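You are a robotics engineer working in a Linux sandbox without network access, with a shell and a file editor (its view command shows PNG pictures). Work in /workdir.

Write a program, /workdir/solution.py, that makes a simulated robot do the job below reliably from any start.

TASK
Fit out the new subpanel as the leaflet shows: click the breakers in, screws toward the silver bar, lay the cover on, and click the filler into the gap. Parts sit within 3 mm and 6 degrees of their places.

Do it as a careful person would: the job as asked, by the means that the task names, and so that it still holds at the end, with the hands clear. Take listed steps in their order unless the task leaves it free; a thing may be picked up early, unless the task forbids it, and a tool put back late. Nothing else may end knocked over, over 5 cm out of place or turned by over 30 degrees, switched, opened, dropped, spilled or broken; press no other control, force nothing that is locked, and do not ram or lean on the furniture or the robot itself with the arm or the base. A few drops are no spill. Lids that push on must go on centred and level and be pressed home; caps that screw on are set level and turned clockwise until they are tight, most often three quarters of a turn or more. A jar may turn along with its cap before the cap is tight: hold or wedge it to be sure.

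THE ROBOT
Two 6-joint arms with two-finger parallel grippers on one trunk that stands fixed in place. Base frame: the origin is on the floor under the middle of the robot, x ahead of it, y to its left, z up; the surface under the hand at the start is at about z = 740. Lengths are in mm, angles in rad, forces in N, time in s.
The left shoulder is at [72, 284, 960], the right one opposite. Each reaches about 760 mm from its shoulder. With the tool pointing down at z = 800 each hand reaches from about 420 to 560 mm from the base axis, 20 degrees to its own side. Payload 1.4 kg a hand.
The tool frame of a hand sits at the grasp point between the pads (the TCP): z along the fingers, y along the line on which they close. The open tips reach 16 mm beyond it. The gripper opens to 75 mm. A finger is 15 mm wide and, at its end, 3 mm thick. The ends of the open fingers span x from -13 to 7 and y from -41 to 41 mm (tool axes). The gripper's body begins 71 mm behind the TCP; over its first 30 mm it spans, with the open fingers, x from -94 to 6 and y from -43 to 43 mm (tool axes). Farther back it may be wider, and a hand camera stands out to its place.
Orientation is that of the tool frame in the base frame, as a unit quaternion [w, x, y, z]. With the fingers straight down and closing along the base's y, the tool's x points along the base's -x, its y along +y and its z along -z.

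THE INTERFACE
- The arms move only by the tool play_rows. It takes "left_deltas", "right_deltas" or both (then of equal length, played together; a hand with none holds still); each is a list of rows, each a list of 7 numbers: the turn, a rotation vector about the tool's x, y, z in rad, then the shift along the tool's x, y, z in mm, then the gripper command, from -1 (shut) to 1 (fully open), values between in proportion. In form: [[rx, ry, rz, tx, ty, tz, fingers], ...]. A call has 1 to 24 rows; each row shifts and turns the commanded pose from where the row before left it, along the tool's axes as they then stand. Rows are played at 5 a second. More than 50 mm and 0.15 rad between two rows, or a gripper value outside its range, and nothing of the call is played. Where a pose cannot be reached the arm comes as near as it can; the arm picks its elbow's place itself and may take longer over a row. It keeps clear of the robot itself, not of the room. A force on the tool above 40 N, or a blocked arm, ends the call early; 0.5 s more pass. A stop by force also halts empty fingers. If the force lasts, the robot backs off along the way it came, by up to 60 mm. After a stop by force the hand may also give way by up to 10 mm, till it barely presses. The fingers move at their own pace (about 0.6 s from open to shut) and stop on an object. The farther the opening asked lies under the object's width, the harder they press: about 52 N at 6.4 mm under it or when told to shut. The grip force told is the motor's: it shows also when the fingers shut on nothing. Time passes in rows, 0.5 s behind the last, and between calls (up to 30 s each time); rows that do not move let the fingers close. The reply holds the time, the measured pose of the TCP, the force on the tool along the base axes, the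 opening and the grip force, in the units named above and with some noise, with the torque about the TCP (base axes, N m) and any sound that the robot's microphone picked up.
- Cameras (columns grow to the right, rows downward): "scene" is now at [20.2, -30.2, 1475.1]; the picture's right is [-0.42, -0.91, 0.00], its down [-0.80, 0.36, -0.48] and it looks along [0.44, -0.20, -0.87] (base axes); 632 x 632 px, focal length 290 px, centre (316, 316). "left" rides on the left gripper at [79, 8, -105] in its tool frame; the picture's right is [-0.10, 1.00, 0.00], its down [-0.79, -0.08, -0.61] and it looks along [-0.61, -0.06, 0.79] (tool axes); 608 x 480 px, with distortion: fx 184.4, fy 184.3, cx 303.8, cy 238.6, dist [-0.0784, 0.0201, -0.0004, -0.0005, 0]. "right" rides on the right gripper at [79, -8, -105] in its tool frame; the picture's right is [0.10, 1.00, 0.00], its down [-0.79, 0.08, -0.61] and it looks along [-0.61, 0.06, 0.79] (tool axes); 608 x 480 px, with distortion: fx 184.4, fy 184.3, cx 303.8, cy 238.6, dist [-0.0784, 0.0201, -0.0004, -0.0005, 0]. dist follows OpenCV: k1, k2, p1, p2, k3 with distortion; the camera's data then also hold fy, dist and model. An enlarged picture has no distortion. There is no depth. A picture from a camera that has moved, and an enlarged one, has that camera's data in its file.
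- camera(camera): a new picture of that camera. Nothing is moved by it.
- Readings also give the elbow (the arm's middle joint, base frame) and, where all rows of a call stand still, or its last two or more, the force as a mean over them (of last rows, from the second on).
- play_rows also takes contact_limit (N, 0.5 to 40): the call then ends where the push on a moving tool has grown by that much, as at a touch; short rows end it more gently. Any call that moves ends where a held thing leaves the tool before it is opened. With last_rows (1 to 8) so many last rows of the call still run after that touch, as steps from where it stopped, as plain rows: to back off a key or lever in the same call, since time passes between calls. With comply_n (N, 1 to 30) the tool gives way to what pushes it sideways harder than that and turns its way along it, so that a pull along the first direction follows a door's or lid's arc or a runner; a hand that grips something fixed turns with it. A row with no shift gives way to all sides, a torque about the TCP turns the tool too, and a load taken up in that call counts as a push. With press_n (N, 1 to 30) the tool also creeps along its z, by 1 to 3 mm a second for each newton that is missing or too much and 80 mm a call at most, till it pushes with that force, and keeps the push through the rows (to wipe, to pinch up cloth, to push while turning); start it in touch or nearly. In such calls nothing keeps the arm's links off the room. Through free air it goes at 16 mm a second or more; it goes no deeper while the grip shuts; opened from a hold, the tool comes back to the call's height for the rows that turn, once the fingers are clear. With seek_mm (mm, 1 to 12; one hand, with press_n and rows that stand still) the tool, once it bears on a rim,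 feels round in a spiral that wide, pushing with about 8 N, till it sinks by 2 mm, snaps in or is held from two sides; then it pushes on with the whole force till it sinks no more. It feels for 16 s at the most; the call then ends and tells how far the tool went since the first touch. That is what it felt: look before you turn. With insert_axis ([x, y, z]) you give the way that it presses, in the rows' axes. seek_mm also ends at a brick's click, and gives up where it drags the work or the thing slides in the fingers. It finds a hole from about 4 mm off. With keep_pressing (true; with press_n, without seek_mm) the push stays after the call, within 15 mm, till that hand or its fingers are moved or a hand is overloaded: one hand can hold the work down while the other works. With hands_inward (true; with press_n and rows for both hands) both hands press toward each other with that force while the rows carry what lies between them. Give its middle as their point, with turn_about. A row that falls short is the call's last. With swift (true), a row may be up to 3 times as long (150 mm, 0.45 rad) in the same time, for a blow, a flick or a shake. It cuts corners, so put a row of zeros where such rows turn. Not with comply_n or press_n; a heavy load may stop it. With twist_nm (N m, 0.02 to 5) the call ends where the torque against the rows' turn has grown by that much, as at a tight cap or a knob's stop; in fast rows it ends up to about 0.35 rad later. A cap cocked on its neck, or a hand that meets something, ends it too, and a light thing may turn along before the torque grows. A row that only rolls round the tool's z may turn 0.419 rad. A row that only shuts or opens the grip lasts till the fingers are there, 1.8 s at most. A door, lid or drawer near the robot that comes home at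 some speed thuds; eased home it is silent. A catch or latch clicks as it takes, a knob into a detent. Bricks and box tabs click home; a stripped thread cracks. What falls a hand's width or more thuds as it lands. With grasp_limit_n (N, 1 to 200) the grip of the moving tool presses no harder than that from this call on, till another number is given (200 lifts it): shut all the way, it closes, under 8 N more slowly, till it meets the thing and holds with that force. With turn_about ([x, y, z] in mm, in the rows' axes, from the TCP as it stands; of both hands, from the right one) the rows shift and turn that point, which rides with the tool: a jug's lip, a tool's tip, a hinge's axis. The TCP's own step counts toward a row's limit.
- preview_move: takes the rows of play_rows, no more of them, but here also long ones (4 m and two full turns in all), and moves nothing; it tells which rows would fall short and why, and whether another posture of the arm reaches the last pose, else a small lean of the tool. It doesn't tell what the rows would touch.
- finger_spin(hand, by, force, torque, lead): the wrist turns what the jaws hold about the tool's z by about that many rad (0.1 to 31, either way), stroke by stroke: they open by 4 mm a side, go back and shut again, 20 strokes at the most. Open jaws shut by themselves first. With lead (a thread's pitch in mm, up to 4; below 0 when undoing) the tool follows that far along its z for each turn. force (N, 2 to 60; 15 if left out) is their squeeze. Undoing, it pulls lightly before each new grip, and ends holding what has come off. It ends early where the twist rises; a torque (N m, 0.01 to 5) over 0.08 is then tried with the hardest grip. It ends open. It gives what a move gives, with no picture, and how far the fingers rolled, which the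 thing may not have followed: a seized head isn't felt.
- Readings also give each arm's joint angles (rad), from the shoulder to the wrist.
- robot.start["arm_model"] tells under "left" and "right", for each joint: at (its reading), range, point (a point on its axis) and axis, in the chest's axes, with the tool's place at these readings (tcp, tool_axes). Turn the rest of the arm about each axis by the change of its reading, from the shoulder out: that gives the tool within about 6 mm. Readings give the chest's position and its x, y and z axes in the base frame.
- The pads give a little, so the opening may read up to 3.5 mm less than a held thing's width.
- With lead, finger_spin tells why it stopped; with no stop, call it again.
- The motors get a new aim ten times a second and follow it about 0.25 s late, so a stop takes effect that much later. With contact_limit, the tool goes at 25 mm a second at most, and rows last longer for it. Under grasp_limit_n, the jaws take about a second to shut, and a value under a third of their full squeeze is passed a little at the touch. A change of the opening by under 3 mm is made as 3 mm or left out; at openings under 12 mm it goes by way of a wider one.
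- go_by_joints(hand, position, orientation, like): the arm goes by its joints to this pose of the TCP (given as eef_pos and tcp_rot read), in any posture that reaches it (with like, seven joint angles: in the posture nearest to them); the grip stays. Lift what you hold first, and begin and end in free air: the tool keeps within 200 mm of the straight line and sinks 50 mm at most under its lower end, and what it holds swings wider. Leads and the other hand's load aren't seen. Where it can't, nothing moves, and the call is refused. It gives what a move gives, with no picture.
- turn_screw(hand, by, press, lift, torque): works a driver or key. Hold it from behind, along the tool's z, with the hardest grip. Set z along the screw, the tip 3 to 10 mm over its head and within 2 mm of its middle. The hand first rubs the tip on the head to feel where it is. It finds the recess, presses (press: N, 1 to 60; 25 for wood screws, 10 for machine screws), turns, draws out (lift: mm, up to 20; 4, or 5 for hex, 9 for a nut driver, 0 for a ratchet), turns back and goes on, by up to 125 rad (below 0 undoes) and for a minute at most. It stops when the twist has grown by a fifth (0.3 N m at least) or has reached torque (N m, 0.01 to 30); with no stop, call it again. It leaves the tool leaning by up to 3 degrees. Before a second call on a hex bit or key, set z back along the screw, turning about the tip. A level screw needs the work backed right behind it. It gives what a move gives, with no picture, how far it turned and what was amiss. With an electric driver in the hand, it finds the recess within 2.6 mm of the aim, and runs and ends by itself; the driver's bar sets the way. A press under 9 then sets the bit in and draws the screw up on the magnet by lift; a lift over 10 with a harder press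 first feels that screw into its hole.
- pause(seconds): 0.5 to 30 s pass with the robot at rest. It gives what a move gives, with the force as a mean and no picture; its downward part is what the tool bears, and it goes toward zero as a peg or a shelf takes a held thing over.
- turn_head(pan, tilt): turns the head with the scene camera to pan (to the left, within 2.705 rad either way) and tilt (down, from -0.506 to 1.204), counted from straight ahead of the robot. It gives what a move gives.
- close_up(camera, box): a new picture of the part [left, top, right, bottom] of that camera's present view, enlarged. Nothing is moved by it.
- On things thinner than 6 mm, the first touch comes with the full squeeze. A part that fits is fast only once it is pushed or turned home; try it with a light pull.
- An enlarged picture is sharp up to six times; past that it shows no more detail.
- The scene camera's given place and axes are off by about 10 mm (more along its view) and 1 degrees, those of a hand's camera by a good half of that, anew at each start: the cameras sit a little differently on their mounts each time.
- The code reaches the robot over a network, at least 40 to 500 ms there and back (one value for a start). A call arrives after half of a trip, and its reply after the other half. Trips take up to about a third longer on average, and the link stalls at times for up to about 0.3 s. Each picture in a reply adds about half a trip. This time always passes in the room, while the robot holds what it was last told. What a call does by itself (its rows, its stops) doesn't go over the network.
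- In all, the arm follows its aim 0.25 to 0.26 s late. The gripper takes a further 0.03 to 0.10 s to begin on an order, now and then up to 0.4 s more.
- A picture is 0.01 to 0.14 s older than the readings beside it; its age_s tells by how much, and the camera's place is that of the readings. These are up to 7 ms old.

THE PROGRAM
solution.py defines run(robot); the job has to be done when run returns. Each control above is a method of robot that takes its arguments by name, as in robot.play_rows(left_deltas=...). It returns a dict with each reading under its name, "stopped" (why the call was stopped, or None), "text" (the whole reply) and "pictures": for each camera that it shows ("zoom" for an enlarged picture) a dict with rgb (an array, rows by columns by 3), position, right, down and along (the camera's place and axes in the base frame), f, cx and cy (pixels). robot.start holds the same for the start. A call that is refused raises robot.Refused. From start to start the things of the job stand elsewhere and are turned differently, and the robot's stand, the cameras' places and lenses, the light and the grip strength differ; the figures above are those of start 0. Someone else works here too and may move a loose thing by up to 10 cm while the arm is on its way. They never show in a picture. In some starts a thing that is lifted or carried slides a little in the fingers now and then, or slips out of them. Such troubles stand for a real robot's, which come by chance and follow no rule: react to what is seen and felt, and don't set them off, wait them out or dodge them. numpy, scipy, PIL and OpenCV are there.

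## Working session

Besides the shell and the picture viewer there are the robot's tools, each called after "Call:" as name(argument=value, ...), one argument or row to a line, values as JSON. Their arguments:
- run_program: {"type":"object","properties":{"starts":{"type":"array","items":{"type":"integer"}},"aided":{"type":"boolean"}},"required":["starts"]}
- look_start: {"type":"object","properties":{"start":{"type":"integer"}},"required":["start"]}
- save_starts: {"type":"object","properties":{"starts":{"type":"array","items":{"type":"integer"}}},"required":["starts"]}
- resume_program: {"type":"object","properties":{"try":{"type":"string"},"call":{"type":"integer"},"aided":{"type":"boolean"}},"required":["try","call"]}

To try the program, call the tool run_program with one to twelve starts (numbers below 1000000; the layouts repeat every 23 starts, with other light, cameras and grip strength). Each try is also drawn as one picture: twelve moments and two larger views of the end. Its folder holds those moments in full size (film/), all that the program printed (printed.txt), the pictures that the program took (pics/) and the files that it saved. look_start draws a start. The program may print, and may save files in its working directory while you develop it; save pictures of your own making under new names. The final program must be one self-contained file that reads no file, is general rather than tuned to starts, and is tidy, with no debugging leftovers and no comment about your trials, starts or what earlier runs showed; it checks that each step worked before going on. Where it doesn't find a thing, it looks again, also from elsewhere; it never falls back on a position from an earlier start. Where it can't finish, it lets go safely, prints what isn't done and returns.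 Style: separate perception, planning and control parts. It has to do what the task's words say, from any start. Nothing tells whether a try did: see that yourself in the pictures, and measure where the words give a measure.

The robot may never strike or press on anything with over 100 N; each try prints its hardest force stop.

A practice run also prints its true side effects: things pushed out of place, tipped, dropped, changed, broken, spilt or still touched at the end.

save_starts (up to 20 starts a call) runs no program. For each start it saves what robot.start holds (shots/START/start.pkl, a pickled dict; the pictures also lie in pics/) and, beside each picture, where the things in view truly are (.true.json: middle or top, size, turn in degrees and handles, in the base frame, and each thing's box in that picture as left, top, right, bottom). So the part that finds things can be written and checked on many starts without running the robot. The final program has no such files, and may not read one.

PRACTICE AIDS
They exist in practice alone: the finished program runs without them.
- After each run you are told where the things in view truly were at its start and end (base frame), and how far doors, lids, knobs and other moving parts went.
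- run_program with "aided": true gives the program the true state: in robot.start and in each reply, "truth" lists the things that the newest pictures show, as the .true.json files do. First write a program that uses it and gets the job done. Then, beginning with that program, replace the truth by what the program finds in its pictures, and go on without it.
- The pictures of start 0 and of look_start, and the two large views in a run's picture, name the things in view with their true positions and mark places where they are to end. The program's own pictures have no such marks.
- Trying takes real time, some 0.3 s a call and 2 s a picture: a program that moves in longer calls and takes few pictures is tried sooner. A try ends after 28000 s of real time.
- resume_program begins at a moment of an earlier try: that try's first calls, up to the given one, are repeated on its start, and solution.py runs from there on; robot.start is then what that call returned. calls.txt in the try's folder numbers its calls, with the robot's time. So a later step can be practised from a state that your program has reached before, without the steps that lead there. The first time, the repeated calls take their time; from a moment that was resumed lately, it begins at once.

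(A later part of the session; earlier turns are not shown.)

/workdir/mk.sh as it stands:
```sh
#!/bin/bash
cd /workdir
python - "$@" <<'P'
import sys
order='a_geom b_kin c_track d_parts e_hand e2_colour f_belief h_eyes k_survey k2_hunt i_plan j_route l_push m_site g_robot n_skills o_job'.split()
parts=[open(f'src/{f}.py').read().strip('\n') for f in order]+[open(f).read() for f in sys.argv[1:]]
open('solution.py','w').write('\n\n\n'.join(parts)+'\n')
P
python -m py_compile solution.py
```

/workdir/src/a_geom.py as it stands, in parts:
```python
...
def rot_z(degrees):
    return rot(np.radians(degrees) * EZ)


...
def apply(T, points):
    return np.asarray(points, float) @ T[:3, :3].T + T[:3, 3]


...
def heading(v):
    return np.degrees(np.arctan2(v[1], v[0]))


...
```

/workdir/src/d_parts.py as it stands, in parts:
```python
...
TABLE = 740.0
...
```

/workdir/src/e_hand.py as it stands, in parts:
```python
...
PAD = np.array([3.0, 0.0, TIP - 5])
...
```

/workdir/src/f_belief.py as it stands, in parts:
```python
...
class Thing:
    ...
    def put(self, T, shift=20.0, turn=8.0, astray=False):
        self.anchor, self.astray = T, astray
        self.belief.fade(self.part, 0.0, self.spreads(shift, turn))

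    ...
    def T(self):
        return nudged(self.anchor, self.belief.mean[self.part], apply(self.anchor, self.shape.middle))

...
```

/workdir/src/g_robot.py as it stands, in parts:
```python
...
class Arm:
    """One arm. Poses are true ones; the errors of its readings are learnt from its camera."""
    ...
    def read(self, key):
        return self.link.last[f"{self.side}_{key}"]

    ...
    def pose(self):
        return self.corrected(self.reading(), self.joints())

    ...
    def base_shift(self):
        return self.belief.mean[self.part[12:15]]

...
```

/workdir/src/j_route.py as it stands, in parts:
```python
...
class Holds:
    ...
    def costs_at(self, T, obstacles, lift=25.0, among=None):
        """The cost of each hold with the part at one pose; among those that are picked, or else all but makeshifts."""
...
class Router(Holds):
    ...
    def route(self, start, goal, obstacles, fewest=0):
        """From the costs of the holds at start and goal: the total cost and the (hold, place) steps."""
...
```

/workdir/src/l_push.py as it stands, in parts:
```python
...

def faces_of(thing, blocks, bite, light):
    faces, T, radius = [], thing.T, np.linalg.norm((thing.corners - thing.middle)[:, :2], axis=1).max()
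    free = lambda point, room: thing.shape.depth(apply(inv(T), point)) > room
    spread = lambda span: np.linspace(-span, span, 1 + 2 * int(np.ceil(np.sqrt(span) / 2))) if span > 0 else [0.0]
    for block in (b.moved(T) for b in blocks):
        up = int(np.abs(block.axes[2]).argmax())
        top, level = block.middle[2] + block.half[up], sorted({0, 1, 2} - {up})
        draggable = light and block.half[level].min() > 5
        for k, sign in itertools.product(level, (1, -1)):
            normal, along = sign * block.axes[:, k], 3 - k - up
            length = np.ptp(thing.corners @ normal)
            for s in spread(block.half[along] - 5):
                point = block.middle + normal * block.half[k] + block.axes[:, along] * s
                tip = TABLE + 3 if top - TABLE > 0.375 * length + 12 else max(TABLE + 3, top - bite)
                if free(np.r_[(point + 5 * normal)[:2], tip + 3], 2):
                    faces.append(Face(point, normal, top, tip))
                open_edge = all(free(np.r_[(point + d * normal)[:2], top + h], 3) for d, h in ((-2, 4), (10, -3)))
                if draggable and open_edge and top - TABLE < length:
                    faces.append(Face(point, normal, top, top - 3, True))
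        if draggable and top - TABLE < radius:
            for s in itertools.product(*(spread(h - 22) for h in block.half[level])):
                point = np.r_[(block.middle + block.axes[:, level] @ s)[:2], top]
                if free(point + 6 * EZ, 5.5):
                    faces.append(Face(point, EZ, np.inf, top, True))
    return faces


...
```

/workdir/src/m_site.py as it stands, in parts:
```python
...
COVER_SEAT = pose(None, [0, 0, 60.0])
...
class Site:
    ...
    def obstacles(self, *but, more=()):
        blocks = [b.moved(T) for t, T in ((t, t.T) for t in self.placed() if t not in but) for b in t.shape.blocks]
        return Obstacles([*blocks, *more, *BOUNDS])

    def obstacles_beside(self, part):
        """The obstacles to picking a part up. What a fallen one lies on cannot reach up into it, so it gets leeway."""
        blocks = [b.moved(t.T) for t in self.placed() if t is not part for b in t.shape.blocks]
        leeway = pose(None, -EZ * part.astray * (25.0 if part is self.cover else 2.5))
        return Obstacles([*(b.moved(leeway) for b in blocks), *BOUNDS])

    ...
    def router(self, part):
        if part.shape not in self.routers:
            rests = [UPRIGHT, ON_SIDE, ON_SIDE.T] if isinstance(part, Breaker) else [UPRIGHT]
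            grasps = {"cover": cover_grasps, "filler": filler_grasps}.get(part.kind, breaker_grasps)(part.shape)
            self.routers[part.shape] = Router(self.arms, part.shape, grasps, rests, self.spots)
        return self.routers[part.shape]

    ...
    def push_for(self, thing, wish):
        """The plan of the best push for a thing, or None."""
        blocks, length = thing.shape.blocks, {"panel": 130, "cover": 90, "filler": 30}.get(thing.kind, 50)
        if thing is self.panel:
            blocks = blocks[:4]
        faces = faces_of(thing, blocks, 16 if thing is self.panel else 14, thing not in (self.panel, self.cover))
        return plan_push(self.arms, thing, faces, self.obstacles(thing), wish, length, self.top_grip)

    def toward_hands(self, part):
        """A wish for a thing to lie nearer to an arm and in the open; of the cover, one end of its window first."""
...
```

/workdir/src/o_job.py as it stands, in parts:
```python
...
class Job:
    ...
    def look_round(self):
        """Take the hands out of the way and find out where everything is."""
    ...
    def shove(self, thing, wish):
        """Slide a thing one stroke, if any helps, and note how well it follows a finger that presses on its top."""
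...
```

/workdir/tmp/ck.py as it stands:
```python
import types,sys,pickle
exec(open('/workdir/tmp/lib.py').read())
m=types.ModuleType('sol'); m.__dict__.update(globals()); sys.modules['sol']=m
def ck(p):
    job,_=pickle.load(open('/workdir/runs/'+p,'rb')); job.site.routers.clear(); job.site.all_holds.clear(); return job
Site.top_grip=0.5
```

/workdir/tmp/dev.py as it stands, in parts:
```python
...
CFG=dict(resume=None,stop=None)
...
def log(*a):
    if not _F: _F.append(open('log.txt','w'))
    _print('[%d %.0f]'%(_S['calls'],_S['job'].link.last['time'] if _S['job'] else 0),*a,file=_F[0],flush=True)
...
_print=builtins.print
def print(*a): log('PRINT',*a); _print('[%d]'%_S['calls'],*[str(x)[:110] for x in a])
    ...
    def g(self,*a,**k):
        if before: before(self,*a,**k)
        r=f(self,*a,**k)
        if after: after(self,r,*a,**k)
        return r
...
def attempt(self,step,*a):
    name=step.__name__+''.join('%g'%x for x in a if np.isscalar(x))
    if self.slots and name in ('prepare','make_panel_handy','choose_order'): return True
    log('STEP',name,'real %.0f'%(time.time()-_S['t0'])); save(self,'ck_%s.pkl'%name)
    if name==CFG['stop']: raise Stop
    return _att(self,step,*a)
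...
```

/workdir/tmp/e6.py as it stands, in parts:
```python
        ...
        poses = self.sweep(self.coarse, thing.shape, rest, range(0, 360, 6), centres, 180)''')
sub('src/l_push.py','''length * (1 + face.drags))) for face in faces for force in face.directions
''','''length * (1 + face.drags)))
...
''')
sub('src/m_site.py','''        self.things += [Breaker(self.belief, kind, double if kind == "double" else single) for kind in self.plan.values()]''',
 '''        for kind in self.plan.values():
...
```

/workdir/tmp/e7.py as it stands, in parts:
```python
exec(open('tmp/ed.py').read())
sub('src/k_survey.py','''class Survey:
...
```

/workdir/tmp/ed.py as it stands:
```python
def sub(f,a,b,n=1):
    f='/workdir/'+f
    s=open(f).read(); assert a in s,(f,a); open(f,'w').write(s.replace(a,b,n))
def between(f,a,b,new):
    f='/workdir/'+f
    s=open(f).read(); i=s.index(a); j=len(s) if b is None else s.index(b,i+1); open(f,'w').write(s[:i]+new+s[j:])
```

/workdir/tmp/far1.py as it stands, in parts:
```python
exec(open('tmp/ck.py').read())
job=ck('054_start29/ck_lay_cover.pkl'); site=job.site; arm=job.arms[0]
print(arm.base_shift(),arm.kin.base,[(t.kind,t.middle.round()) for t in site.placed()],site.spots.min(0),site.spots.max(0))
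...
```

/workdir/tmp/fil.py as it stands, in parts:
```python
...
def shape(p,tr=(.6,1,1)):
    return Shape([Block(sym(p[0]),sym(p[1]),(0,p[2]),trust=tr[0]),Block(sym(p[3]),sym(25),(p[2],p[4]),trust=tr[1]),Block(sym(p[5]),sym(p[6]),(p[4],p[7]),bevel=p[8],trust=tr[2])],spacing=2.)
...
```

```bash
cd /workdir && python - <<'E'
exec(open('tmp/ed.py').read())
sub('src/l_push.py','''def faces_of(thing, blocks, bite, light):
''','''def faces_of(thing, blocks, bite):
    """The faces of some blocks of a thing. Stout ones of light things drag by their tops, the cover by its edges."""
''')
sub('src/l_push.py','''        draggable = light and block.half[level].min() > 5
''','''        draggable = thing.kind not in ("panel", "cover") and block.half[level].min() > 5
''')
sub('src/l_push.py','''                if draggable and open_edge and top - TABLE < length:''','''                if (draggable or thing.kind == "cover") and open_edge and top - TABLE < length:''')
sub('src/m_site.py','16 if thing is self.panel else 14, thing not in (self.panel, self.cover))','16 if thing is self.panel else 14)')
E
cat > tmp/far2.py <<'E'
exec(open('tmp/ck.py').read())
job=ck('054_start29/ck_lay_cover.pkl'); site=job.site; arm=job.arms[0]; cover=site.cover; B=arm.base_shift()
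cases=[(798,340,-80),(788,448,-102),(776,146,-95),(805,345,-90),(815,345,-90),(800,420,-90),(805,345,90),(805,345,0),(805,345,180),(805,345,-60),(805,345,-120)] if len(sys.argv)<2 else eval(sys.argv[1])
for x,y,h in cases:
    cover.put(pose(rot_z(h),[x+B[0],y+B[1],740]),1,1); out=[]
    for k in range(6):
        t0=time.time(); router=site.router(cover)
        goal=router.costs_at(site.panel.T@COVER_SEAT,site.obstacles(),55); among=[not g.makeshift for _,g in router.holds]
        if router.route(router.costs_at(cover.T,site.obstacles_beside(cover),among=among),goal,site.obstacles(cover),0)[1]: out.append('OK'); break
        p=site.push_for(cover,site.toward_hands(cover))
        if p is None: out.append('NONE'); break
        a,face,tools,exp=p; R=tools[1][:3,:3]; cover.put(exp,1,1)
        out.append('%s%s e%.0f %s->%s %.0f (%.0fs)'%('drag' if face.drags else 'push',a.side[0],np.degrees(np.arcsin(-R[2,2])),(face.point[:2]-B[:2]).round().astype(int).tolist(),(exp[:2,3]-B[:2]).round().astype(int).tolist(),heading(exp[:3,0]),time.time()-t0))
    print((x,y,h),' | '.join(out),flush=True)
E
python tmp/far2.py
```

```text
(798, 340, -80) dragl e25 [783, 380]->[624, 305] -77 (1s) | dragl e25 [648, 376]->[466, 379] -73 (1s) | OK
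(788, 448, -102) dragl e20 [772, 408]->[611, 426] -104 (0s) | OK
(776, 146, -95) dragl e20 [772, 189]->[599, 157] -92 (0s) | dragl e31 [684, -3]->[540, 325] -89 (6s) | OK
(805, 345, -90) dragl e20 [798, 282]->[631, 352] -96 (0s) | dragl e25 [675, 390]->[454, 365] -92 (1s) | OK
(815, 345, -90) dragl e20 [808, 282]->[641, 352] -96 (0s) | dragl e31 [752, 407]->[467, 363] -91 (1s) | OK
(800, 420, -90) dragl e20 [793, 357]->[626, 427] -96 (0s) | dragl e20 [627, 512]->[456, 436] -89 (1s) | OK
(805, 345, 90) dragl e20 [767, 303]->[628, 350] 86 (0s) | dragl e25 [628, 219]->[471, 372] 77 (1s) | OK
(805, 345, 0) dragl e20 [675, 347]->[625, 345] 0 (0s) | OK
(805, 345, 180) dragl e20 [675, 349]->[625, 345] -180 (0s) | OK
(805, 345, -60) dragl e20 [778, 378]->[629, 311] -58 (0s) | OK
(805, 345, -120) dragl e20 [788, 330]->[628, 377] -121 (0s) | dragl e31 [763, 398]->[453, 408] -119 (1s) | OK
```

```bash
cd /workdir && cat > tmp/cfg_drag.py <<'E'
def main(job):
    site=job.site; job.attempt(job.prepare); job.panel_judged=site.panel.T; cover=site.cover
    for k in range(CFG.get('n',2)):
        p=site.push_for(cover,site.toward_hands(cover))
        if p is None: _print('no plan'); break
        a=cover.middle
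        try: job.shove(cover,site.toward_hands(cover))
        except Setback as s: _print('SB',s); job.look_round()
        _print('drag' if p[1].drags else 'push',a[:2].round(),'want',(apply(p[3],cover.shape.middle)-a)[:2].round(),'%.0f'%heading(p[3][:3,0]),'moved',(cover.middle-a)[:2].round(),'%.0f'%heading(cover.T[:3,0]))
_f=Arm.follow
def f2(self,poses,*a,**k):
    r=_f(self,poses,*a,**k)
    if self.pose()[2,3]<785: log('       at',apply(self.pose(),PAD),self.read('force'))
    return r
Arm.follow=f2
CFG.update(main=main)
Job.attempt=_att
E
./mk.sh tmp/dev.py tmp/cfg_drag.py
```

```text
(no output)
```

Call:
run_program(
  starts=[16,5,19],
)

```text
start 16: the program ran to its end; ended at 177 s after 108 calls; force stops 0; side effects: none; picture: runs/064_start16/film.png
truly, at the start (base frame, mm): new subpanel middle [588.0, -19.0, 774.0], turned -91.0 degrees; subpanel cover middle [798.0, 340.0, 750.0], turned -80.0 degrees; double breaker middle [400.0, 401.0, 765.0], turned 4.0 degrees; twenty amp breaker middle [423.0, 292.0, 752.0], turned -57.0 degrees; fifteen amp breaker middle [656.0, -512.0, 752.0], turned -64.0 degrees; ground fault breaker middle [395.0, 153.0, 752.0], turned -122.0 degrees; twenty amp breaker middle [412.0, -8.0, 752.0], turned -147.0 degrees; fifteen amp breaker middle [343.0, -269.0, 752.0], turned -2.0 degrees; fifteen amp breaker middle [499.0, -269.0, 752.0], turned -177.0 degrees; twenty amp breaker middle [409.0, -439.0, 752.0], turned -161.0 degrees; filler plate middle [536.0, -545.0, 750.0], turned 0.0 degrees
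truly, at the end (base frame, mm): new subpanel middle [588.0, -19.0, 774.0], turned -91.0 degrees; subpanel cover middle [610.0, 413.0, 750.0], turned -67.0 degrees; double breaker middle [400.0, 401.0, 765.0], turned 4.0 degrees; twenty amp breaker middle [423.0, 292.0, 752.0], turned -57.0 degrees; fifteen amp breaker middle [656.0, -512.0, 752.0], turned -64.0 degrees; ground fault breaker middle [395.0, 153.0, 752.0], turned -122.0 degrees; twenty amp breaker middle [412.0, -8.0, 752.0], turned -147.0 degrees; fifteen amp breaker middle [343.0, -269.0, 752.0], turned -2.0 degrees; fifteen amp breaker middle [499.0, -269.0, 752.0], turned -177.0 degrees; twenty amp breaker middle [409.0, -439.0, 752.0], turned -161.0 degrees; filler plate middle [536.0, -545.0, 750.0], turned 0.0 degrees
drag [816. 342.] want [-168.   21.] -74 moved [-143.   30.] -56
drag [674. 372.] want [-91.  66.] -56 moved [-51.  44.] -67

start 5: the program ran to its end; ended at 176 s after 102 calls; force stops 0; side effects: none; picture: runs/064_start5/film.png
truly, at the start (base frame, mm): new subpanel middle [455.0, -227.0, 774.0], turned -10.0 degrees; subpanel cover middle [776.0, 146.0, 750.0], turned -95.0 degrees; double breaker middle [496.0, 255.0, 765.0], turned 34.0 degrees; twenty amp breaker middle [514.0, -3.0, 752.0], turned -106.0 degrees; fifteen amp breaker middle [540.0, -665.0, 752.0], turned -44.0 degrees; ground fault breaker middle [521.0, 178.0, 752.0], turned -147.0 degrees; twenty amp breaker middle [379.0, 60.0, 752.0], turned 11.0 degrees; fifteen amp breaker middle [493.0, -554.0, 752.0], turned 151.0 degrees; fifteen amp breaker middle [394.0, -695.0, 752.0], turned -113.0 degrees; twenty amp breaker middle [488.0, -446.0, 752.0], turned 110.0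 degrees; filler plate middle [723.0, -606.0, 750.0], turned -125.0 degrees
truly, at the end (base frame, mm): new subpanel middle [455.0, -227.0, 774.0], turned -10.0 degrees; subpanel cover middle [681.0, 224.0, 750.0], turned -75.0 degrees; double breaker middle [496.0, 255.0, 765.0], turned 34.0 degrees; twenty amp breaker middle [514.0, -3.0, 752.0], turned -106.0 degrees; fifteen amp breaker middle [540.0, -665.0, 752.0], turned -44.0 degrees; ground fault breaker middle [521.0, 178.0, 752.0], turned -147.0 degrees; twenty amp breaker middle [379.0, 60.0, 752.0], turned 11.0 degrees; fifteen amp breaker middle [493.0, -554.0, 752.0], turned 151.0 degrees; fifteen amp breaker middle [394.0, -695.0, 752.0], turned -113.0 degrees; twenty amp breaker middle [488.0, -446.0, 752.0], turned 110.0 degrees; filler plate middle [723.0, -606.0, 750.0], turned -125.0 degrees
drag [780. 149.] want [-100.    6.] -90 moved [-84.   4.] -79
push [695. 153.] want [-17.  74.] -75 moved [-14.  72.] -75

start 19: the program ran to its end; ended at 185 s after 121 calls; force stops 0; side effects: none; picture: runs/064_start19/film.png
truly, at the start (base frame, mm): new subpanel middle [601.0, -44.0, 774.0], turned -91.0 degrees; subpanel cover middle [799.0, 345.0, 750.0], turned -116.0 degrees; double breaker middle [531.0, 361.0, 765.0], turned -57.0 degrees; twenty amp breaker middle [409.0, 117.0, 752.0], turned -136.0 degrees; fifteen amp breaker middle [375.0, -504.0, 752.0], turned -5.0 degrees; ground fault breaker middle [536.0, 227.0, 752.0], turned 71.0 degrees; twenty amp breaker middle [320.0, 249.0, 752.0], turned 147.0 degrees; fifteen amp breaker middle [574.0, -272.0, 752.0], turned 54.0 degrees; fifteen amp breaker middle [313.0, -319.0, 752.0], turned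 13.0 degrees; twenty amp breaker middle [495.0, -317.0, 778.0], turned 178.0 degrees; filler plate middle [505.0, -407.0, 750.0], turned -149.0 degrees
truly, at the end (base frame, mm): new subpanel middle [601.0, -44.0, 774.0], turned -91.0 degrees; subpanel cover middle [631.0, 353.0, 750.0], turned -136.0 degrees; double breaker middle [482.0, 402.0, 765.0], turned -57.0 degrees; twenty amp breaker middle [409.0, 117.0, 752.0], turned -136.0 degrees; fifteen amp breaker middle [375.0, -504.0, 752.0], turned -5.0 degrees; ground fault breaker middle [505.0, 206.0, 752.0], turned 92.0 degrees; twenty amp breaker middle [320.0, 249.0, 752.0], turned 147.0 degrees; fifteen amp breaker middle [574.0, -272.0, 752.0], turned 54.0 degrees; fifteen amp breaker middle [313.0, -319.0, 752.0], turned 13.0 degrees; twenty amp breaker middle [495.0, -317.0, 778.0], turned 178.0 degrees; filler plate middle [505.0, -407.0, 750.0], turned -149.0 degrees
drag [812. 340.] want [-170.   25.] -121 moved [-137.    1.] -140
drag [675. 341.] want [-87.  15.] -139 moved [-36.   5.] -136
```

```bash
cd /workdir && grep -v "look " runs/064_start19/log.txt | cut -c1-260 | sed -n 1,62p
```

```text
[16 9]   survey [('lea', [896, -138]), ('pan', [612, -59]), ('cov', [818, 331]), ('fil', [512, -423]), ('dou', [546, 348]), ('twe', [502, -332]), ('fif', [582, -288]), ('gro', [549, 213]), ('twe', [332, 237]), ('fif', [381, -518]), ('fif', [319, -331]), ('twe'
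[20 42]   mount left True [ 5.1  0.3 -5.4] 0.6
[30 63]   mount right True [-6.3 -0.1  7.2] 0.4
[33 67]   drag left cover [812.2 339.6 750.6] -> [642.2 364.9 750.6] at [108.   -1.7  28.1]
[46 96]        at [759.6 244.6 770.1] [-0.4, -1.4, 0.9]
[47 97]        at [761.6 244.6 765.3] [-5.6, 0.7, 2.3]
[48 98]        at [760.3 243.9 762.3] [1.3, 0.2, 0.8]
[49 99]        at [759.4 244.7 758.4] [-2.2, -0.2, 1.7]
[50 100]        at [761.1 244.9 757.6] [-4.3, 1.0, 2.8]
[51 100]        at [762.3 244.  756.3] [-10.5, 0.6, 5.0]
[52 101]        at [762.6 245.1 755.9] [-8.7, 1.1, 4.9]
[53 102]        at [762.  243.9 755.9] [-5.9, 0.8, 4.2]
[54 103]        at [762.3 244.9 755.8] [-3.2, -0.3, 3.3]
[55 104]        at [761.4 245.  755.3] [2.6, -1.7, 3.9]
[56 105]        at [761.3 244.7 754.9] [0.5, -0.5, 4.7]
[57 106]        at [761.2 244.8 753.8] [-9.6, 0.5, 8.8]
[57 106]     feel left -14.4 [-9.6, 0.5, 8.8]
[58 107]        at [761.9 244.7 754.3] [-4.1, 0.4, 6.0]
[59 108]        at [761.9 244.6 754.3] [0.9, -1.2, 7.1]
[60 108]        at [761.2 244.8 755.3] [7.4, -2.4, 1.6]
[61 110]        at [738.3 247.8 755.3] [6.0, -0.9, 2.5]
[62 111]        at [713.1 251.9 755. ] [6.4, 0.0, 3.2]
[63 113]        at [692. 257. 755.] [5.8, -1.4, 3.1]
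[64 114]        at [668.6 257.9 755.1] [5.8, -0.3, 2.3]
[65 115]        at [647.8 261.8 755.1] [4.8, -1.5, 2.8]
[66 116]        at [627.3 263.7 756.4] [6.8, -1.1, 1.5]
[67 118]        at [605.  268.6 758.2] [2.9, -1.9, 2.6]
[68 119]        at [582.3 272.9 759.1] [5.0, -1.7, 4.0]
[69 120]        at [581.3 273.7 758.4] [2.4, -3.8, 6.2]
[70 121]        at [583.1 272.4 759.3] [-4.1, -2.0, 5.4]
[70 121]       bear 0.0 [-4.1, -2.0, 5.4] [-0.01, -0.12, -0.03] 
[71 122]        at [583.1 271.8 759.7] [1.0, -1.0, 2.0]
[71 122]       bear -1.0 [1.0, -1.0, 2.0] [-0.05, -0.04, -0.06] 
[72 123]        at [583.6 271.6 760.1] [-2.9, -0.9, 3.8]
[72 123]       bear -1.0 [-2.9, -0.9, 3.8] [-0.03, 0.02, 0.02] 
[73 124]        at [582.9 271.3 761.3] [1.8, -0.6, 0.2]
[73 124]       bear -1.0 [1.8, -0.6, 0.2] [0.01, 0.08, -0.05] 
[77 131]   pushed to [674.8 341.1 750.7] -140
[77 131]   drag left cover [674.8 341.1 750.7] -> [587.3 355.8 750.7] at [-106.3   47.9   28.9]
[88 151]        at [786.3 377.4 770.7] [-4.7, -0.7, 2.3]
[89 152]        at [786.6 377.4 767.3] [-8.9, -2.0, 3.3]
[90 153]        at [787.8 377.  765.6] [-6.0, -1.5, 2.7]
[91 154]        at [786.7 377.9 762.7] [7.4, 0.9, -2.1]
[92 155]        at [787.6 377.2 762.8] [8.5, 1.6, -2.5]
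[93 156]        at [787.6 377.2 761.1] [-1.7, 0.1, 3.0]
[94 156]        at [787.4 377.  760.7] [0.8, -0.2, 3.4]
[95 157]        at [787.8 376.4 760.8] [5.0, 0.5, 0.4]
[96 158]        at [787.7 376.5 760.4] [-1.0, 0.1, 2.7]
[97 159]        at [787.4 377.2 759.5] [-4.6, -1.0, 5.1]
[98 160]        at [787.4 377.3 758.8] [-4.8, -0.1, 7.2]
[99 161]        at [788.5 377.5 758.3] [-7.3, -1.7, 8.2]
[100 162]        at [787.9 376.6 758.3] [-5.6, -1.1, 7.1]
[101 163]        at [787.9 377.6 759.3] [10.8, 1.5, 0.3]
[102 164]        at [787.8 377.3 757.9] [0.4, 0.9, 6.2]
[103 164]        at [787.8 377.5 758.4] [8.2, 1.5, 3.6]
[104 165]        at [787.2 377.1 757.3] [-1.3, -1.1, 7.8]
[105 166]        at [787.4 377.1 756. ] [-3.3, 0.1, 9.8]
[105 166]     feel left -12.9 [-3.3, 0.1, 9.8]
[106 167]        at [787.5 377.2 756.3] [-1.7, 0.1, 9.7]
[107 168]        at [787.6 377.  756.3] [-5.8, -1.3, 10.7]
[108 169]        at [787.8 378.  757.1] [2.3, 0.9, 6.2]
[109 170]        at [762.5 379.2 758.9] [6.9, 0.7, 5.0]
```

```bash
cd /workdir && cat src/l_push.py && cat src/m_site.py && cat tmp/cfg_drag.py && cat mk.sh
```

```text
# ======================================================================================
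# Planning: sliding a thing over the table with the shut fingers
# ======================================================================================

POSTURES = np.array([rot_z(swing) @ rot_y(elevation - 90) @ DOWN @ rot_z(roll)
                     for swing in (-22, 0, 22) for elevation in (20, 25, 31, 38, 46, 56, 70, 85)
                     for roll in (-90, -65, -35, 0, 35, 65, 90)])


class Face:
    """A place where a fingertip may bear on a thing: a side to push it by, or its top or a top edge to drag it by."""

    def __init__(self, point, normal, top, tip, drags=False):
        self.point, self.normal, self.top, self.tip, self.drags = point, normal, top, tip, drags
        self.on_top = normal[2] > 0.9
        self.standoff = 5 * EZ + 2 * normal * [1, 1, 0] if drags else 5 * normal
        angles = range(0, 360, 20) if self.on_top else (0, -20, 20, -40, 40) if drags else (0, -15, 15)
        self.directions = [rot_z(angle) @ (EX if self.on_top else -normal) for angle in angles]


def faces_of(thing, blocks, bite):
    """The faces of some blocks of a thing. Stout ones of light things drag by their tops, the cover by its edges."""
    faces, T, radius = [], thing.T, np.linalg.norm((thing.corners - thing.middle)[:, :2], axis=1).max()
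    free = lambda point, room: thing.shape.depth(apply(inv(T), point)) > room
    spread = lambda span: np.linspace(-span, span, 1 + 2 * int(np.ceil(np.sqrt(span) / 2))) if span > 0 else [0.0]
    for block in (b.moved(T) for b in blocks):
        up = int(np.abs(block.axes[2]).argmax())
        top, level = block.middle[2] + block.half[up], sorted({0, 1, 2} - {up})
        draggable = thing.kind not in ("panel", "cover") and block.half[level].min() > 5
        for k, sign in itertools.product(level, (1, -1)):
            normal, along = sign * block.axes[:, k], 3 - k - up
            length = np.ptp(thing.corners @ normal)
            for s in spread(block.half[along] - 5):
                point = block.middle + normal * block.half[k] + block.axes[:, along] * s
                tip = TABLE + 3 if top - TABLE > 0.375 * length + 12 else max(TABLE + 3, top - bite)
                if free(np.r_[(point + 5 * normal)[:2], tip + 3], 2):
                    faces.append(Face(point, normal, top, tip))
                open_edge = all(free(np.r_[(point + d * normal)[:2], top + h], 3) for d, h in ((-2, 4), (10, -3)))
                if (draggable or thing.kind == "cover") and open_edge and top - TABLE < length:
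                    faces.append(Face(point, normal, top, top - 3, True))
        if draggable and top - TABLE < radius:
            for s in itertools.product(*(spread(h - 22) for h in block.half[level])):
                point = np.r_[(block.middle + block.axes[:, level] @ s)[:2], top]
                if free(point + 6 * EZ, 5.5):
                    faces.append(Face(point, EZ, np.inf, top, True))
    return faces


def sliding(thing, face, force, length, steps=8):
    """The motions of a thing, one step after the other, under a force that keeps its direction in the thing."""
    size = np.ptp(thing.shape.corners @ thing.T[:3, :3].T, axis=0)
    lever = (face.point - thing.middle) * [1, 1, 0]
    turn = np.cross(lever, force) / (0.4 * np.hypot(*size[:2])) ** 2 * (0.2 if face.drags else 1)
    scale = min(length / np.linalg.norm(force + np.cross(turn, lever)), 0.4 / (abs(turn[2]) + 1e-9)) / steps
    step = nudged(np.eye(4), np.r_[force, turn] * scale, thing.middle)
    return np.array(list(itertools.accumulate([step] * steps, np.matmul)))


def touching(arm, face):
    """Tool poses, one for each posture, that touch a face, and the cost of doing so away from the fingertips."""
    R = rot_z(heading(face.point - arm.kin.base)) @ POSTURES
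    fingers = hand_spheres(0)[:2 * len(FINGER)]
    centres, radii = fingers[:, :3] @ R.transpose(0, 2, 1), fingers[:, 3]
    height = face.tip - (centres[..., 2] - radii)[:, fingers[:, 2] > 5].min(1)
    below = centres[..., 2] + height[:, None] - 0.5 * radii < face.top
    ahead = np.where(below, radii - centres @ face.normal, -np.inf)
    first = ahead.argmax(1)
    contact = centres[np.arange(len(R)), first] - radii[first, None] * face.normal
    tools = np.tile(np.eye(4), (len(R), 1, 1))
    tools[:, :3, :3], tools[:, :2, 3], tools[:, 2, 3] = R, face.point[:2] - contact[:, :2], height
    if face.on_top:
        return tools, np.maximum(np.linalg.norm(R @ PAD - contact, axis=1) - 6, 0) / 7.5
    if face.drags:
        return tools, 0.5 * shortfall(R[:, :, 2] @ face.normal, 0.5, 0.8)
    overhang = np.maximum((R @ PAD - contact) @ face.normal, 0)
    return tools, np.where(overhang < 1.5 * (face.top - face.tip), overhang / 60, np.inf)


def stroke_for(arm, face, way, own, others):
    """The cost and poses of the best posture for a push along a way: above the start, at it, and onward."""
    tools, cost = touching(arm, face)
    offsets = [face.standoff + h * EZ for h in (45, 22, 10, 0)] + [p - face.point for p in way]
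    for offset in (offsets[0], offsets[3], offsets[-1]):
        _, reach, turn, _ = arm.solve(shifted(tools, offset))
        cost = cost + 0.3 * shortfall(reach, 2, 25) + 0.3 * shortfall(turn, 0.05, 0.25)
    spheres = np.concatenate([guarded(0), SIGHT_LINE])
    for k in np.argsort(cost)[:min(40, np.isfinite(cost).sum())]:
        poses = np.array([shifted(tools[k], offset) for offset in offsets])
        room = min(own.room(poses[:4], spheres).min(), others.room(poses, spheres, table=False).min() - 3)
        if room > 1.5 and others.clearance(*link_spheres(arm.solve(poses)[3])).min() > 10:
            return cost[k], [poses[0], *poses[3:]]
    return np.inf, None


def plan_push(arms, thing, faces, others, wish, length, top_grip):
    """The stroke that lowers wish(poses) the most: arm, face, tool poses and the thing's new pose, or None."""
    T, body = thing.T, filled(thing.shape)
    own = Obstacles([b.moved(T) for b in thing.shape.blocks])
    least_room = min(8, others.room(T[None], body, table=False)[0] - 0.5)
    pushes = [(face, sliding(thing, face, force, length * (1 + face.drags)))
              for face in faces for force in face.directions
              if min(np.linalg.norm((face.point - arm.kin.base)[:2]) for arm in arms) < 770]
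    gains = [(wish(T[None]) - wish(motions @ T)) * (top_grip if face.on_top else 1) for face, motions in pushes]
    best, plan = 0.5, None
    for k in np.argsort([-g.max() for g in gains]):
        face, motions = pushes[k]
        if gains[k].max() <= best:
            break
        free = np.cumprod(others.room(motions @ T, body, table=False) > least_room)
        last = int((gains[k] * free).argmax())
        gain = gains[k][last] * free[last]
        for arm in arms if gain > best else ():
            cost, tools = stroke_for(arm, face, [apply(M, face.point) for M in motions[:last + 1]], own, others)
            if gain / (1 + 0.5 * cost) > best:
                best, plan = gain / (1 + 0.5 * cost), (arm, face, tools, motions[last] @ T)
    return plan
# ======================================================================================
# Planning: the things on the table, and what to do with them next
# ======================================================================================

# The hands keep off the robot's own stand, and out of the room beyond the table.
BOUNDS = [Block((-200, 160), sym(420), (0, 900)), Block((950, 1100), sym(1500), (0, 2000))]
COVER_SEAT = pose(None, [0, 0, 60.0])


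def breaker_seat(slot):
    return pose(None, [slot_x(slot), SLOT_LINE, SLOT_FLOOR - 0.8])


def filler_seat(slot):
    return pose(None, [slot_x(slot), SLOT_LINE + 0.25, 71.3])


class Site:
    """The things of the job. A part that is in its seat becomes a piece of the panel."""

    def __init__(self, belief, arms):
        self.belief, self.arms = belief, arms
        self.leaflet, self.panel = Thing(belief, "leaflet", leaflet_shape()), Thing(belief, "panel", panel_shape())
        self.cover, self.filler = Thing(belief, "cover", cover_shape()), Filler(belief, "filler", filler_shape())
        self.things = [self.leaflet, self.panel, self.cover, self.filler]
        self.plan, self.gap_slot, self.seated = {}, None, []
        self.routers, self.all_holds, self.spots, self.top_grip = {}, {}, None, 0.5

    def take_plan(self, plan):
        """Note what goes in each slot, and so which breakers there are to find."""
        single, double = breaker_shape(12.6), breaker_shape(25.2)
        self.gap_slot = next(slot for slot, kind in plan.items() if kind == "filler")
        self.plan = {slot: kind for slot, kind in plan.items() if kind != "filler"}
        for kind in self.plan.values():
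            self.things.append(Breaker(self.belief, kind, double if kind == "double" else single))

    def placed(self):
        return [t for t in self.things if t.anchor is not None]

    def loose(self, kind):
        return [t for t in self.things if t.kind == kind]

    def loose_breakers(self):
        return [t for t in self.things if isinstance(t, Breaker)]

    def sort_breakers(self):
        """Deal the kinds out anew among the loose breakers, by all that has been seen of them."""
        breakers = self.loose_breakers()
        costs = np.reshape([b.misfits[other.kind] + 1e3 * (b.shape is not other.shape) - 0.1 * (b is other)
                            for b in breakers for other in breakers], (len(breakers),) * 2)
        for breaker, kind in zip(breakers, [breakers[k].kind for k in linear_sum_assignment(costs)[1]]):
            breaker.kind = kind

    def attach(self, part, seat):
        self.things.remove(part)
        self.seated.append((part, seat))
        self.panel.shape = self.panel.shape.joined(part.shape, seat)

    def taken(self, seat):
        return any(np.allclose(seat, other) for _, other in self.seated)

    def filled(self):
        return [slot for slot in self.plan if self.taken(breaker_seat(slot))]

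    def obstacles(self, *but, more=()):
        blocks = [b.moved(T) for t, T in ((t, t.T) for t in self.placed() if t not in but) for b in t.shape.blocks]
        return Obstacles([*blocks, *more, *BOUNDS])

    def obstacles_beside(self, part):
        """The obstacles to picking a part up. What a fallen one lies on cannot reach up into it, so it gets leeway."""
        blocks = [b.moved(t.T) for t in self.placed() if t is not part for b in t.shape.blocks]
        leeway = pose(None, -EZ * part.astray * (25.0 if part is self.cover else 2.5))
        return Obstacles([*(b.moved(leeway) for b in blocks), *BOUNDS])

    def obstacles_round(self, seat):
        """The obstacles without the part in a seat."""
        blocks = [b.moved(self.panel.T) for b in self.panel.shape.blocks if not np.allclose(b.frame, seat)]
        return self.obstacles(self.panel, more=blocks)

    def room_to_lie(self, part):
        """A measure of the room that a part has at a stack of poses. The panel's fins go into a breaker."""
        blocks = [b.moved(self.panel.T) for b in self.panel.shape.blocks if b.half[0] > HALF_FIN + 0.1]
        obstacles, body = self.obstacles(self.panel, more=blocks), filled(part.shape, 20)
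        return lambda poses: obstacles.room(poses, body)

    def mark_spots(self):
        """Spots for setting things down: in easy reach, and between things that stand on the table."""
        y = np.concatenate([t.corners[:, 1] for t in self.placed()])
        grid = np.array(list(itertools.product(range(270, 586, 45), np.arange(y.min() + 60, y.max() - 80, 45))))
        reach = np.min([np.linalg.norm(grid - arm.kin.base[:2], axis=1) for arm in self.arms], 0)
        self.spots = grid[reach < 540]

    def router(self, part):
        if part.shape not in self.routers:
            rests = [UPRIGHT, ON_SIDE, ON_SIDE.T] if isinstance(part, Breaker) else [UPRIGHT]
            grasps = {"cover": cover_grasps, "filler": filler_grasps}.get(part.kind, breaker_grasps)(part.shape)
            self.routers[part.shape] = Router(self.arms, part.shape, grasps, rests, self.spots)
        return self.routers[part.shape]

    def odd_hold(self, part):
        """For a part that lies in an odd way: the cost, arm and grasp of the best hold to lift it and tip it flat."""
        if part.shape not in self.all_holds:
            grasps = (odd_breaker_grasps if isinstance(part, Breaker) else odd_filler_grasps)(part.shape)
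            self.all_holds[part.shape] = Holds(self.arms, self.router(part).grasps + grasps)
        holds, obstacles = self.all_holds[part.shape], self.obstacles(part)
        costs = holds.costs_at(part.T, self.obstacles_beside(part))
        options = [(3 * cost + self.leaning_place(arm, part, grasp, inv(grasp.T), obstacles, 2)[0], arm, grasp)
                   for cost, (arm, grasp) in zip(costs, holds.holds) if np.isfinite(cost)]
        return min(options, key=lambda option: option[0], default=(np.inf, None, None))

    def leaning_place(self, arm, part, grasp, hold, obstacles, spots=15):
        """The cost and the pose on the table from which a held part best tips into a usual way of lying."""
        room = obstacles.clearance(np.insert(self.spots, 2, TABLE + 30, 1)[:, None], 0.0, cap=120, table=False)
        away = np.abs(np.linalg.norm(self.spots - arm.kin.base[:2], axis=1) - 400)
        best, edge = (np.inf, None), brink(self.spots, self.spots)
        ups = (POSTURES @ hold[:3, :3])[:, 2]
        rests = tipped(part.shape, ups)
        usual = np.maximum(rests[:, 2], np.abs(rests[:, 0]) if isinstance(part, Breaker) else -1)
        angles = np.arccos(np.minimum([usual, np.sum(ups * rests, 1)], 1))
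        tipping = 3 * angles[0] + 2.5 * angles[1] + 4 * POSTURES[:, 2, 1] ** 2
        for k in np.argsort(0.3 * away + 100 * edge - room)[:spots]:
            turns = rot_z(heading(self.spots[k] - arm.kin.base[:2])) @ POSTURES @ hold[:3, :3]
            places = np.array([resting(part.shape, R, self.spots[k]) for R in turns])
            tools = places @ inv(hold)
            costs = tipping + strain(arm, tools) + crowding(arm, obstacles, tools, grasp)
            cost = costs.min() + shortfall(room[k], 55, 110) + edge[k]
            if cost < best[0]:
                best = (cost, places[costs.argmin()])
        return best

    def lies_oddly(self, part):
        usual = part.T[2, 2] > 0.9 or isinstance(part, Breaker) and abs(part.T[2, 0]) > 0.9
        return part is not self.cover and (part.astray or not usual)

    def seats(self):
        """The seats that are still free, each with a part for it."""
        seats = [(kind, breaker_seat(slot)) for slot, kind in self.plan.items()]
        seats += [("cover", COVER_SEAT), ("filler", filler_seat(self.gap_slot))]
        return [(self.loose(kind)[0], seat) for kind, seat in seats if not self.taken(seat)]

    def handy_panel_pose(self):
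        """Where the panel should stand so that every seat is in easy reach."""
        steps = np.array([(x, y, 0) for x in range(0, -161, -20) for y in (0, -30, 30)])
        places = shifted(np.tile(self.panel.T, (len(steps), 1, 1)), steps)
        worst = np.zeros(len(places))
        for part, seat in self.seats():
            costs = [strain(arm, places @ seat @ grasp.T, 80) + grasp.penalty + 2 * (1 + grasp.T[2, 2])
                     for arm, grasp in self.router(part).holds if grasp.T[2, 2] < -0.8]
            worst = np.maximum(worst, np.minimum(np.min(costs, 0), 5))
        distance = np.linalg.norm(steps, axis=1)
        return places[np.argmin(worst + 0.004 * distance + 0.3 * (distance > 0))]

    def slot_order(self):
        """The slots from one end of the row to the other, whichever way leaves the hands more room."""
        def cost(order):
            total, before = 0.0, []
            for slot in order:
                part, T = self.loose(self.plan[slot])[0], self.panel.T @ breaker_seat(slot)
                obstacles = self.obstacles(*self.loose_breakers(), more=before)
                total += min(self.router(part).costs_at(T, obstacles, 80).min(), 9)
                before = before + [b.moved(T) for b in part.shape.blocks]
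            return total
        return min(sorted(self.plan), sorted(self.plan, reverse=True), key=cost)

    def in_the_way(self, goal):
        """The lane that the panel sweeps on its way to a goal, and the loose things in it."""
        X, Y = np.abs(self.panel.shape.corners).max(0)[:2] + 12
        lane = [Block(sym(X), sym(Y), (0, 60), frame=blend(self.panel.T, goal, t)) for t in (0.25, 0.5, 0.75, 1)]
        things = [t for t in self.placed() if t not in (self.panel, self.leaflet)]
        body = filled(self.panel.shape, 10)
        way = np.array([blend(self.panel.T, goal, t) for t in np.linspace(0, 1, 9)])
        rooms = [Obstacles([b.moved(t.T) for b in t.shape.blocks]).room(way, body, table=False) for t in things]
        return lane, [t for t, room in zip(things, rooms) if room.min() < min(room[0] - 1, 14)]

    def push_for(self, thing, wish):
        """The plan of the best push for a thing, or None."""
        blocks, length = thing.shape.blocks, {"panel": 130, "cover": 90, "filler": 30}.get(thing.kind, 50)
        if thing is self.panel:
            blocks = blocks[:4]
        faces = faces_of(thing, blocks, 16 if thing is self.panel else 14)
        return plan_push(self.arms, thing, faces, self.obstacles(thing), wish, length, self.top_grip)

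    def toward_hands(self, part):
        """A wish for a thing to lie nearer to an arm and in the open; of the cover, one end of its window first."""
        radius, obstacles = np.linalg.norm(np.ptp(part.corners, axis=0)[:2]) / 2.8, self.obstacles(part)
        base = min((a.kin.base[:2] for a in self.arms), key=lambda b: np.linalg.norm(part.middle[:2] - b))
        ends = np.array([[x, SLOT_LINE, 0, 1] for x in sym(130)]).T
        low, high = self.spots.min(0), self.spots.max(0)

        def wish(poses):
            middles = (poses @ np.r_[part.shape.middle, 1])[:, :2]
            reach = np.linalg.norm(middles - base, axis=1)
            room = obstacles.room(poses, np.array([[*part.shape.middle, radius]]), cap=70, table=False)
            outside = np.linalg.norm(middles - np.clip(middles, low, high + [300, 0]), axis=1)
            cost = np.abs(reach - np.clip(reach, 330, 430)) + 0.5 * (70 - room) + outside
            if part is self.cover:
                cost += 2 * np.maximum(np.linalg.norm((poses @ ends)[:, :2] - base[:, None], axis=1).min(1) - 540, 0)
            return cost
        return wish

    def toward_pose(self, goal):
        def wish(poses):
            turn = np.linalg.norm(poses[:, :3, 0] - goal[:3, 0], axis=1)
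            return np.linalg.norm(poses[:, :3, 3] - goal[:3, 3], axis=1) + 120 * turn
        return wish
def main(job):
    site=job.site; job.attempt(job.prepare); job.panel_judged=site.panel.T; cover=site.cover
    for k in range(CFG.get('n',2)):
        p=site.push_for(cover,site.toward_hands(cover))
        if p is None: _print('no plan'); break
        a=cover.middle
        try: job.shove(cover,site.toward_hands(cover))
        except Setback as s: _print('SB',s); job.look_round()
        _print('drag' if p[1].drags else 'push',a[:2].round(),'want',(apply(p[3],cover.shape.middle)-a)[:2].round(),'%.0f'%heading(p[3][:3,0]),'moved',(cover.middle-a)[:2].round(),'%.0f'%heading(cover.T[:3,0]))
_f=Arm.follow
def f2(self,poses,*a,**k):
    r=_f(self,poses,*a,**k)
    if self.pose()[2,3]<785: log('       at',apply(self.pose(),PAD),self.read('force'))
    return r
Arm.follow=f2
CFG.update(main=main)
Job.attempt=_att
#!/bin/bash
cd /workdir
python - "$@" <<'P'
import sys
order='a_geom b_kin c_track d_parts e_hand e2_colour f_belief h_eyes k_survey k2_hunt i_plan j_route l_push m_site g_robot n_skills o_job'.split()
parts=[open(f'src/{f}.py').read().strip('\n') for f in order]+[open(f).read() for f in sys.argv[1:]]
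open('solution.py','w').write('\n\n\n'.join(parts)+'\n')
P
python -m py_compile solution.py
```

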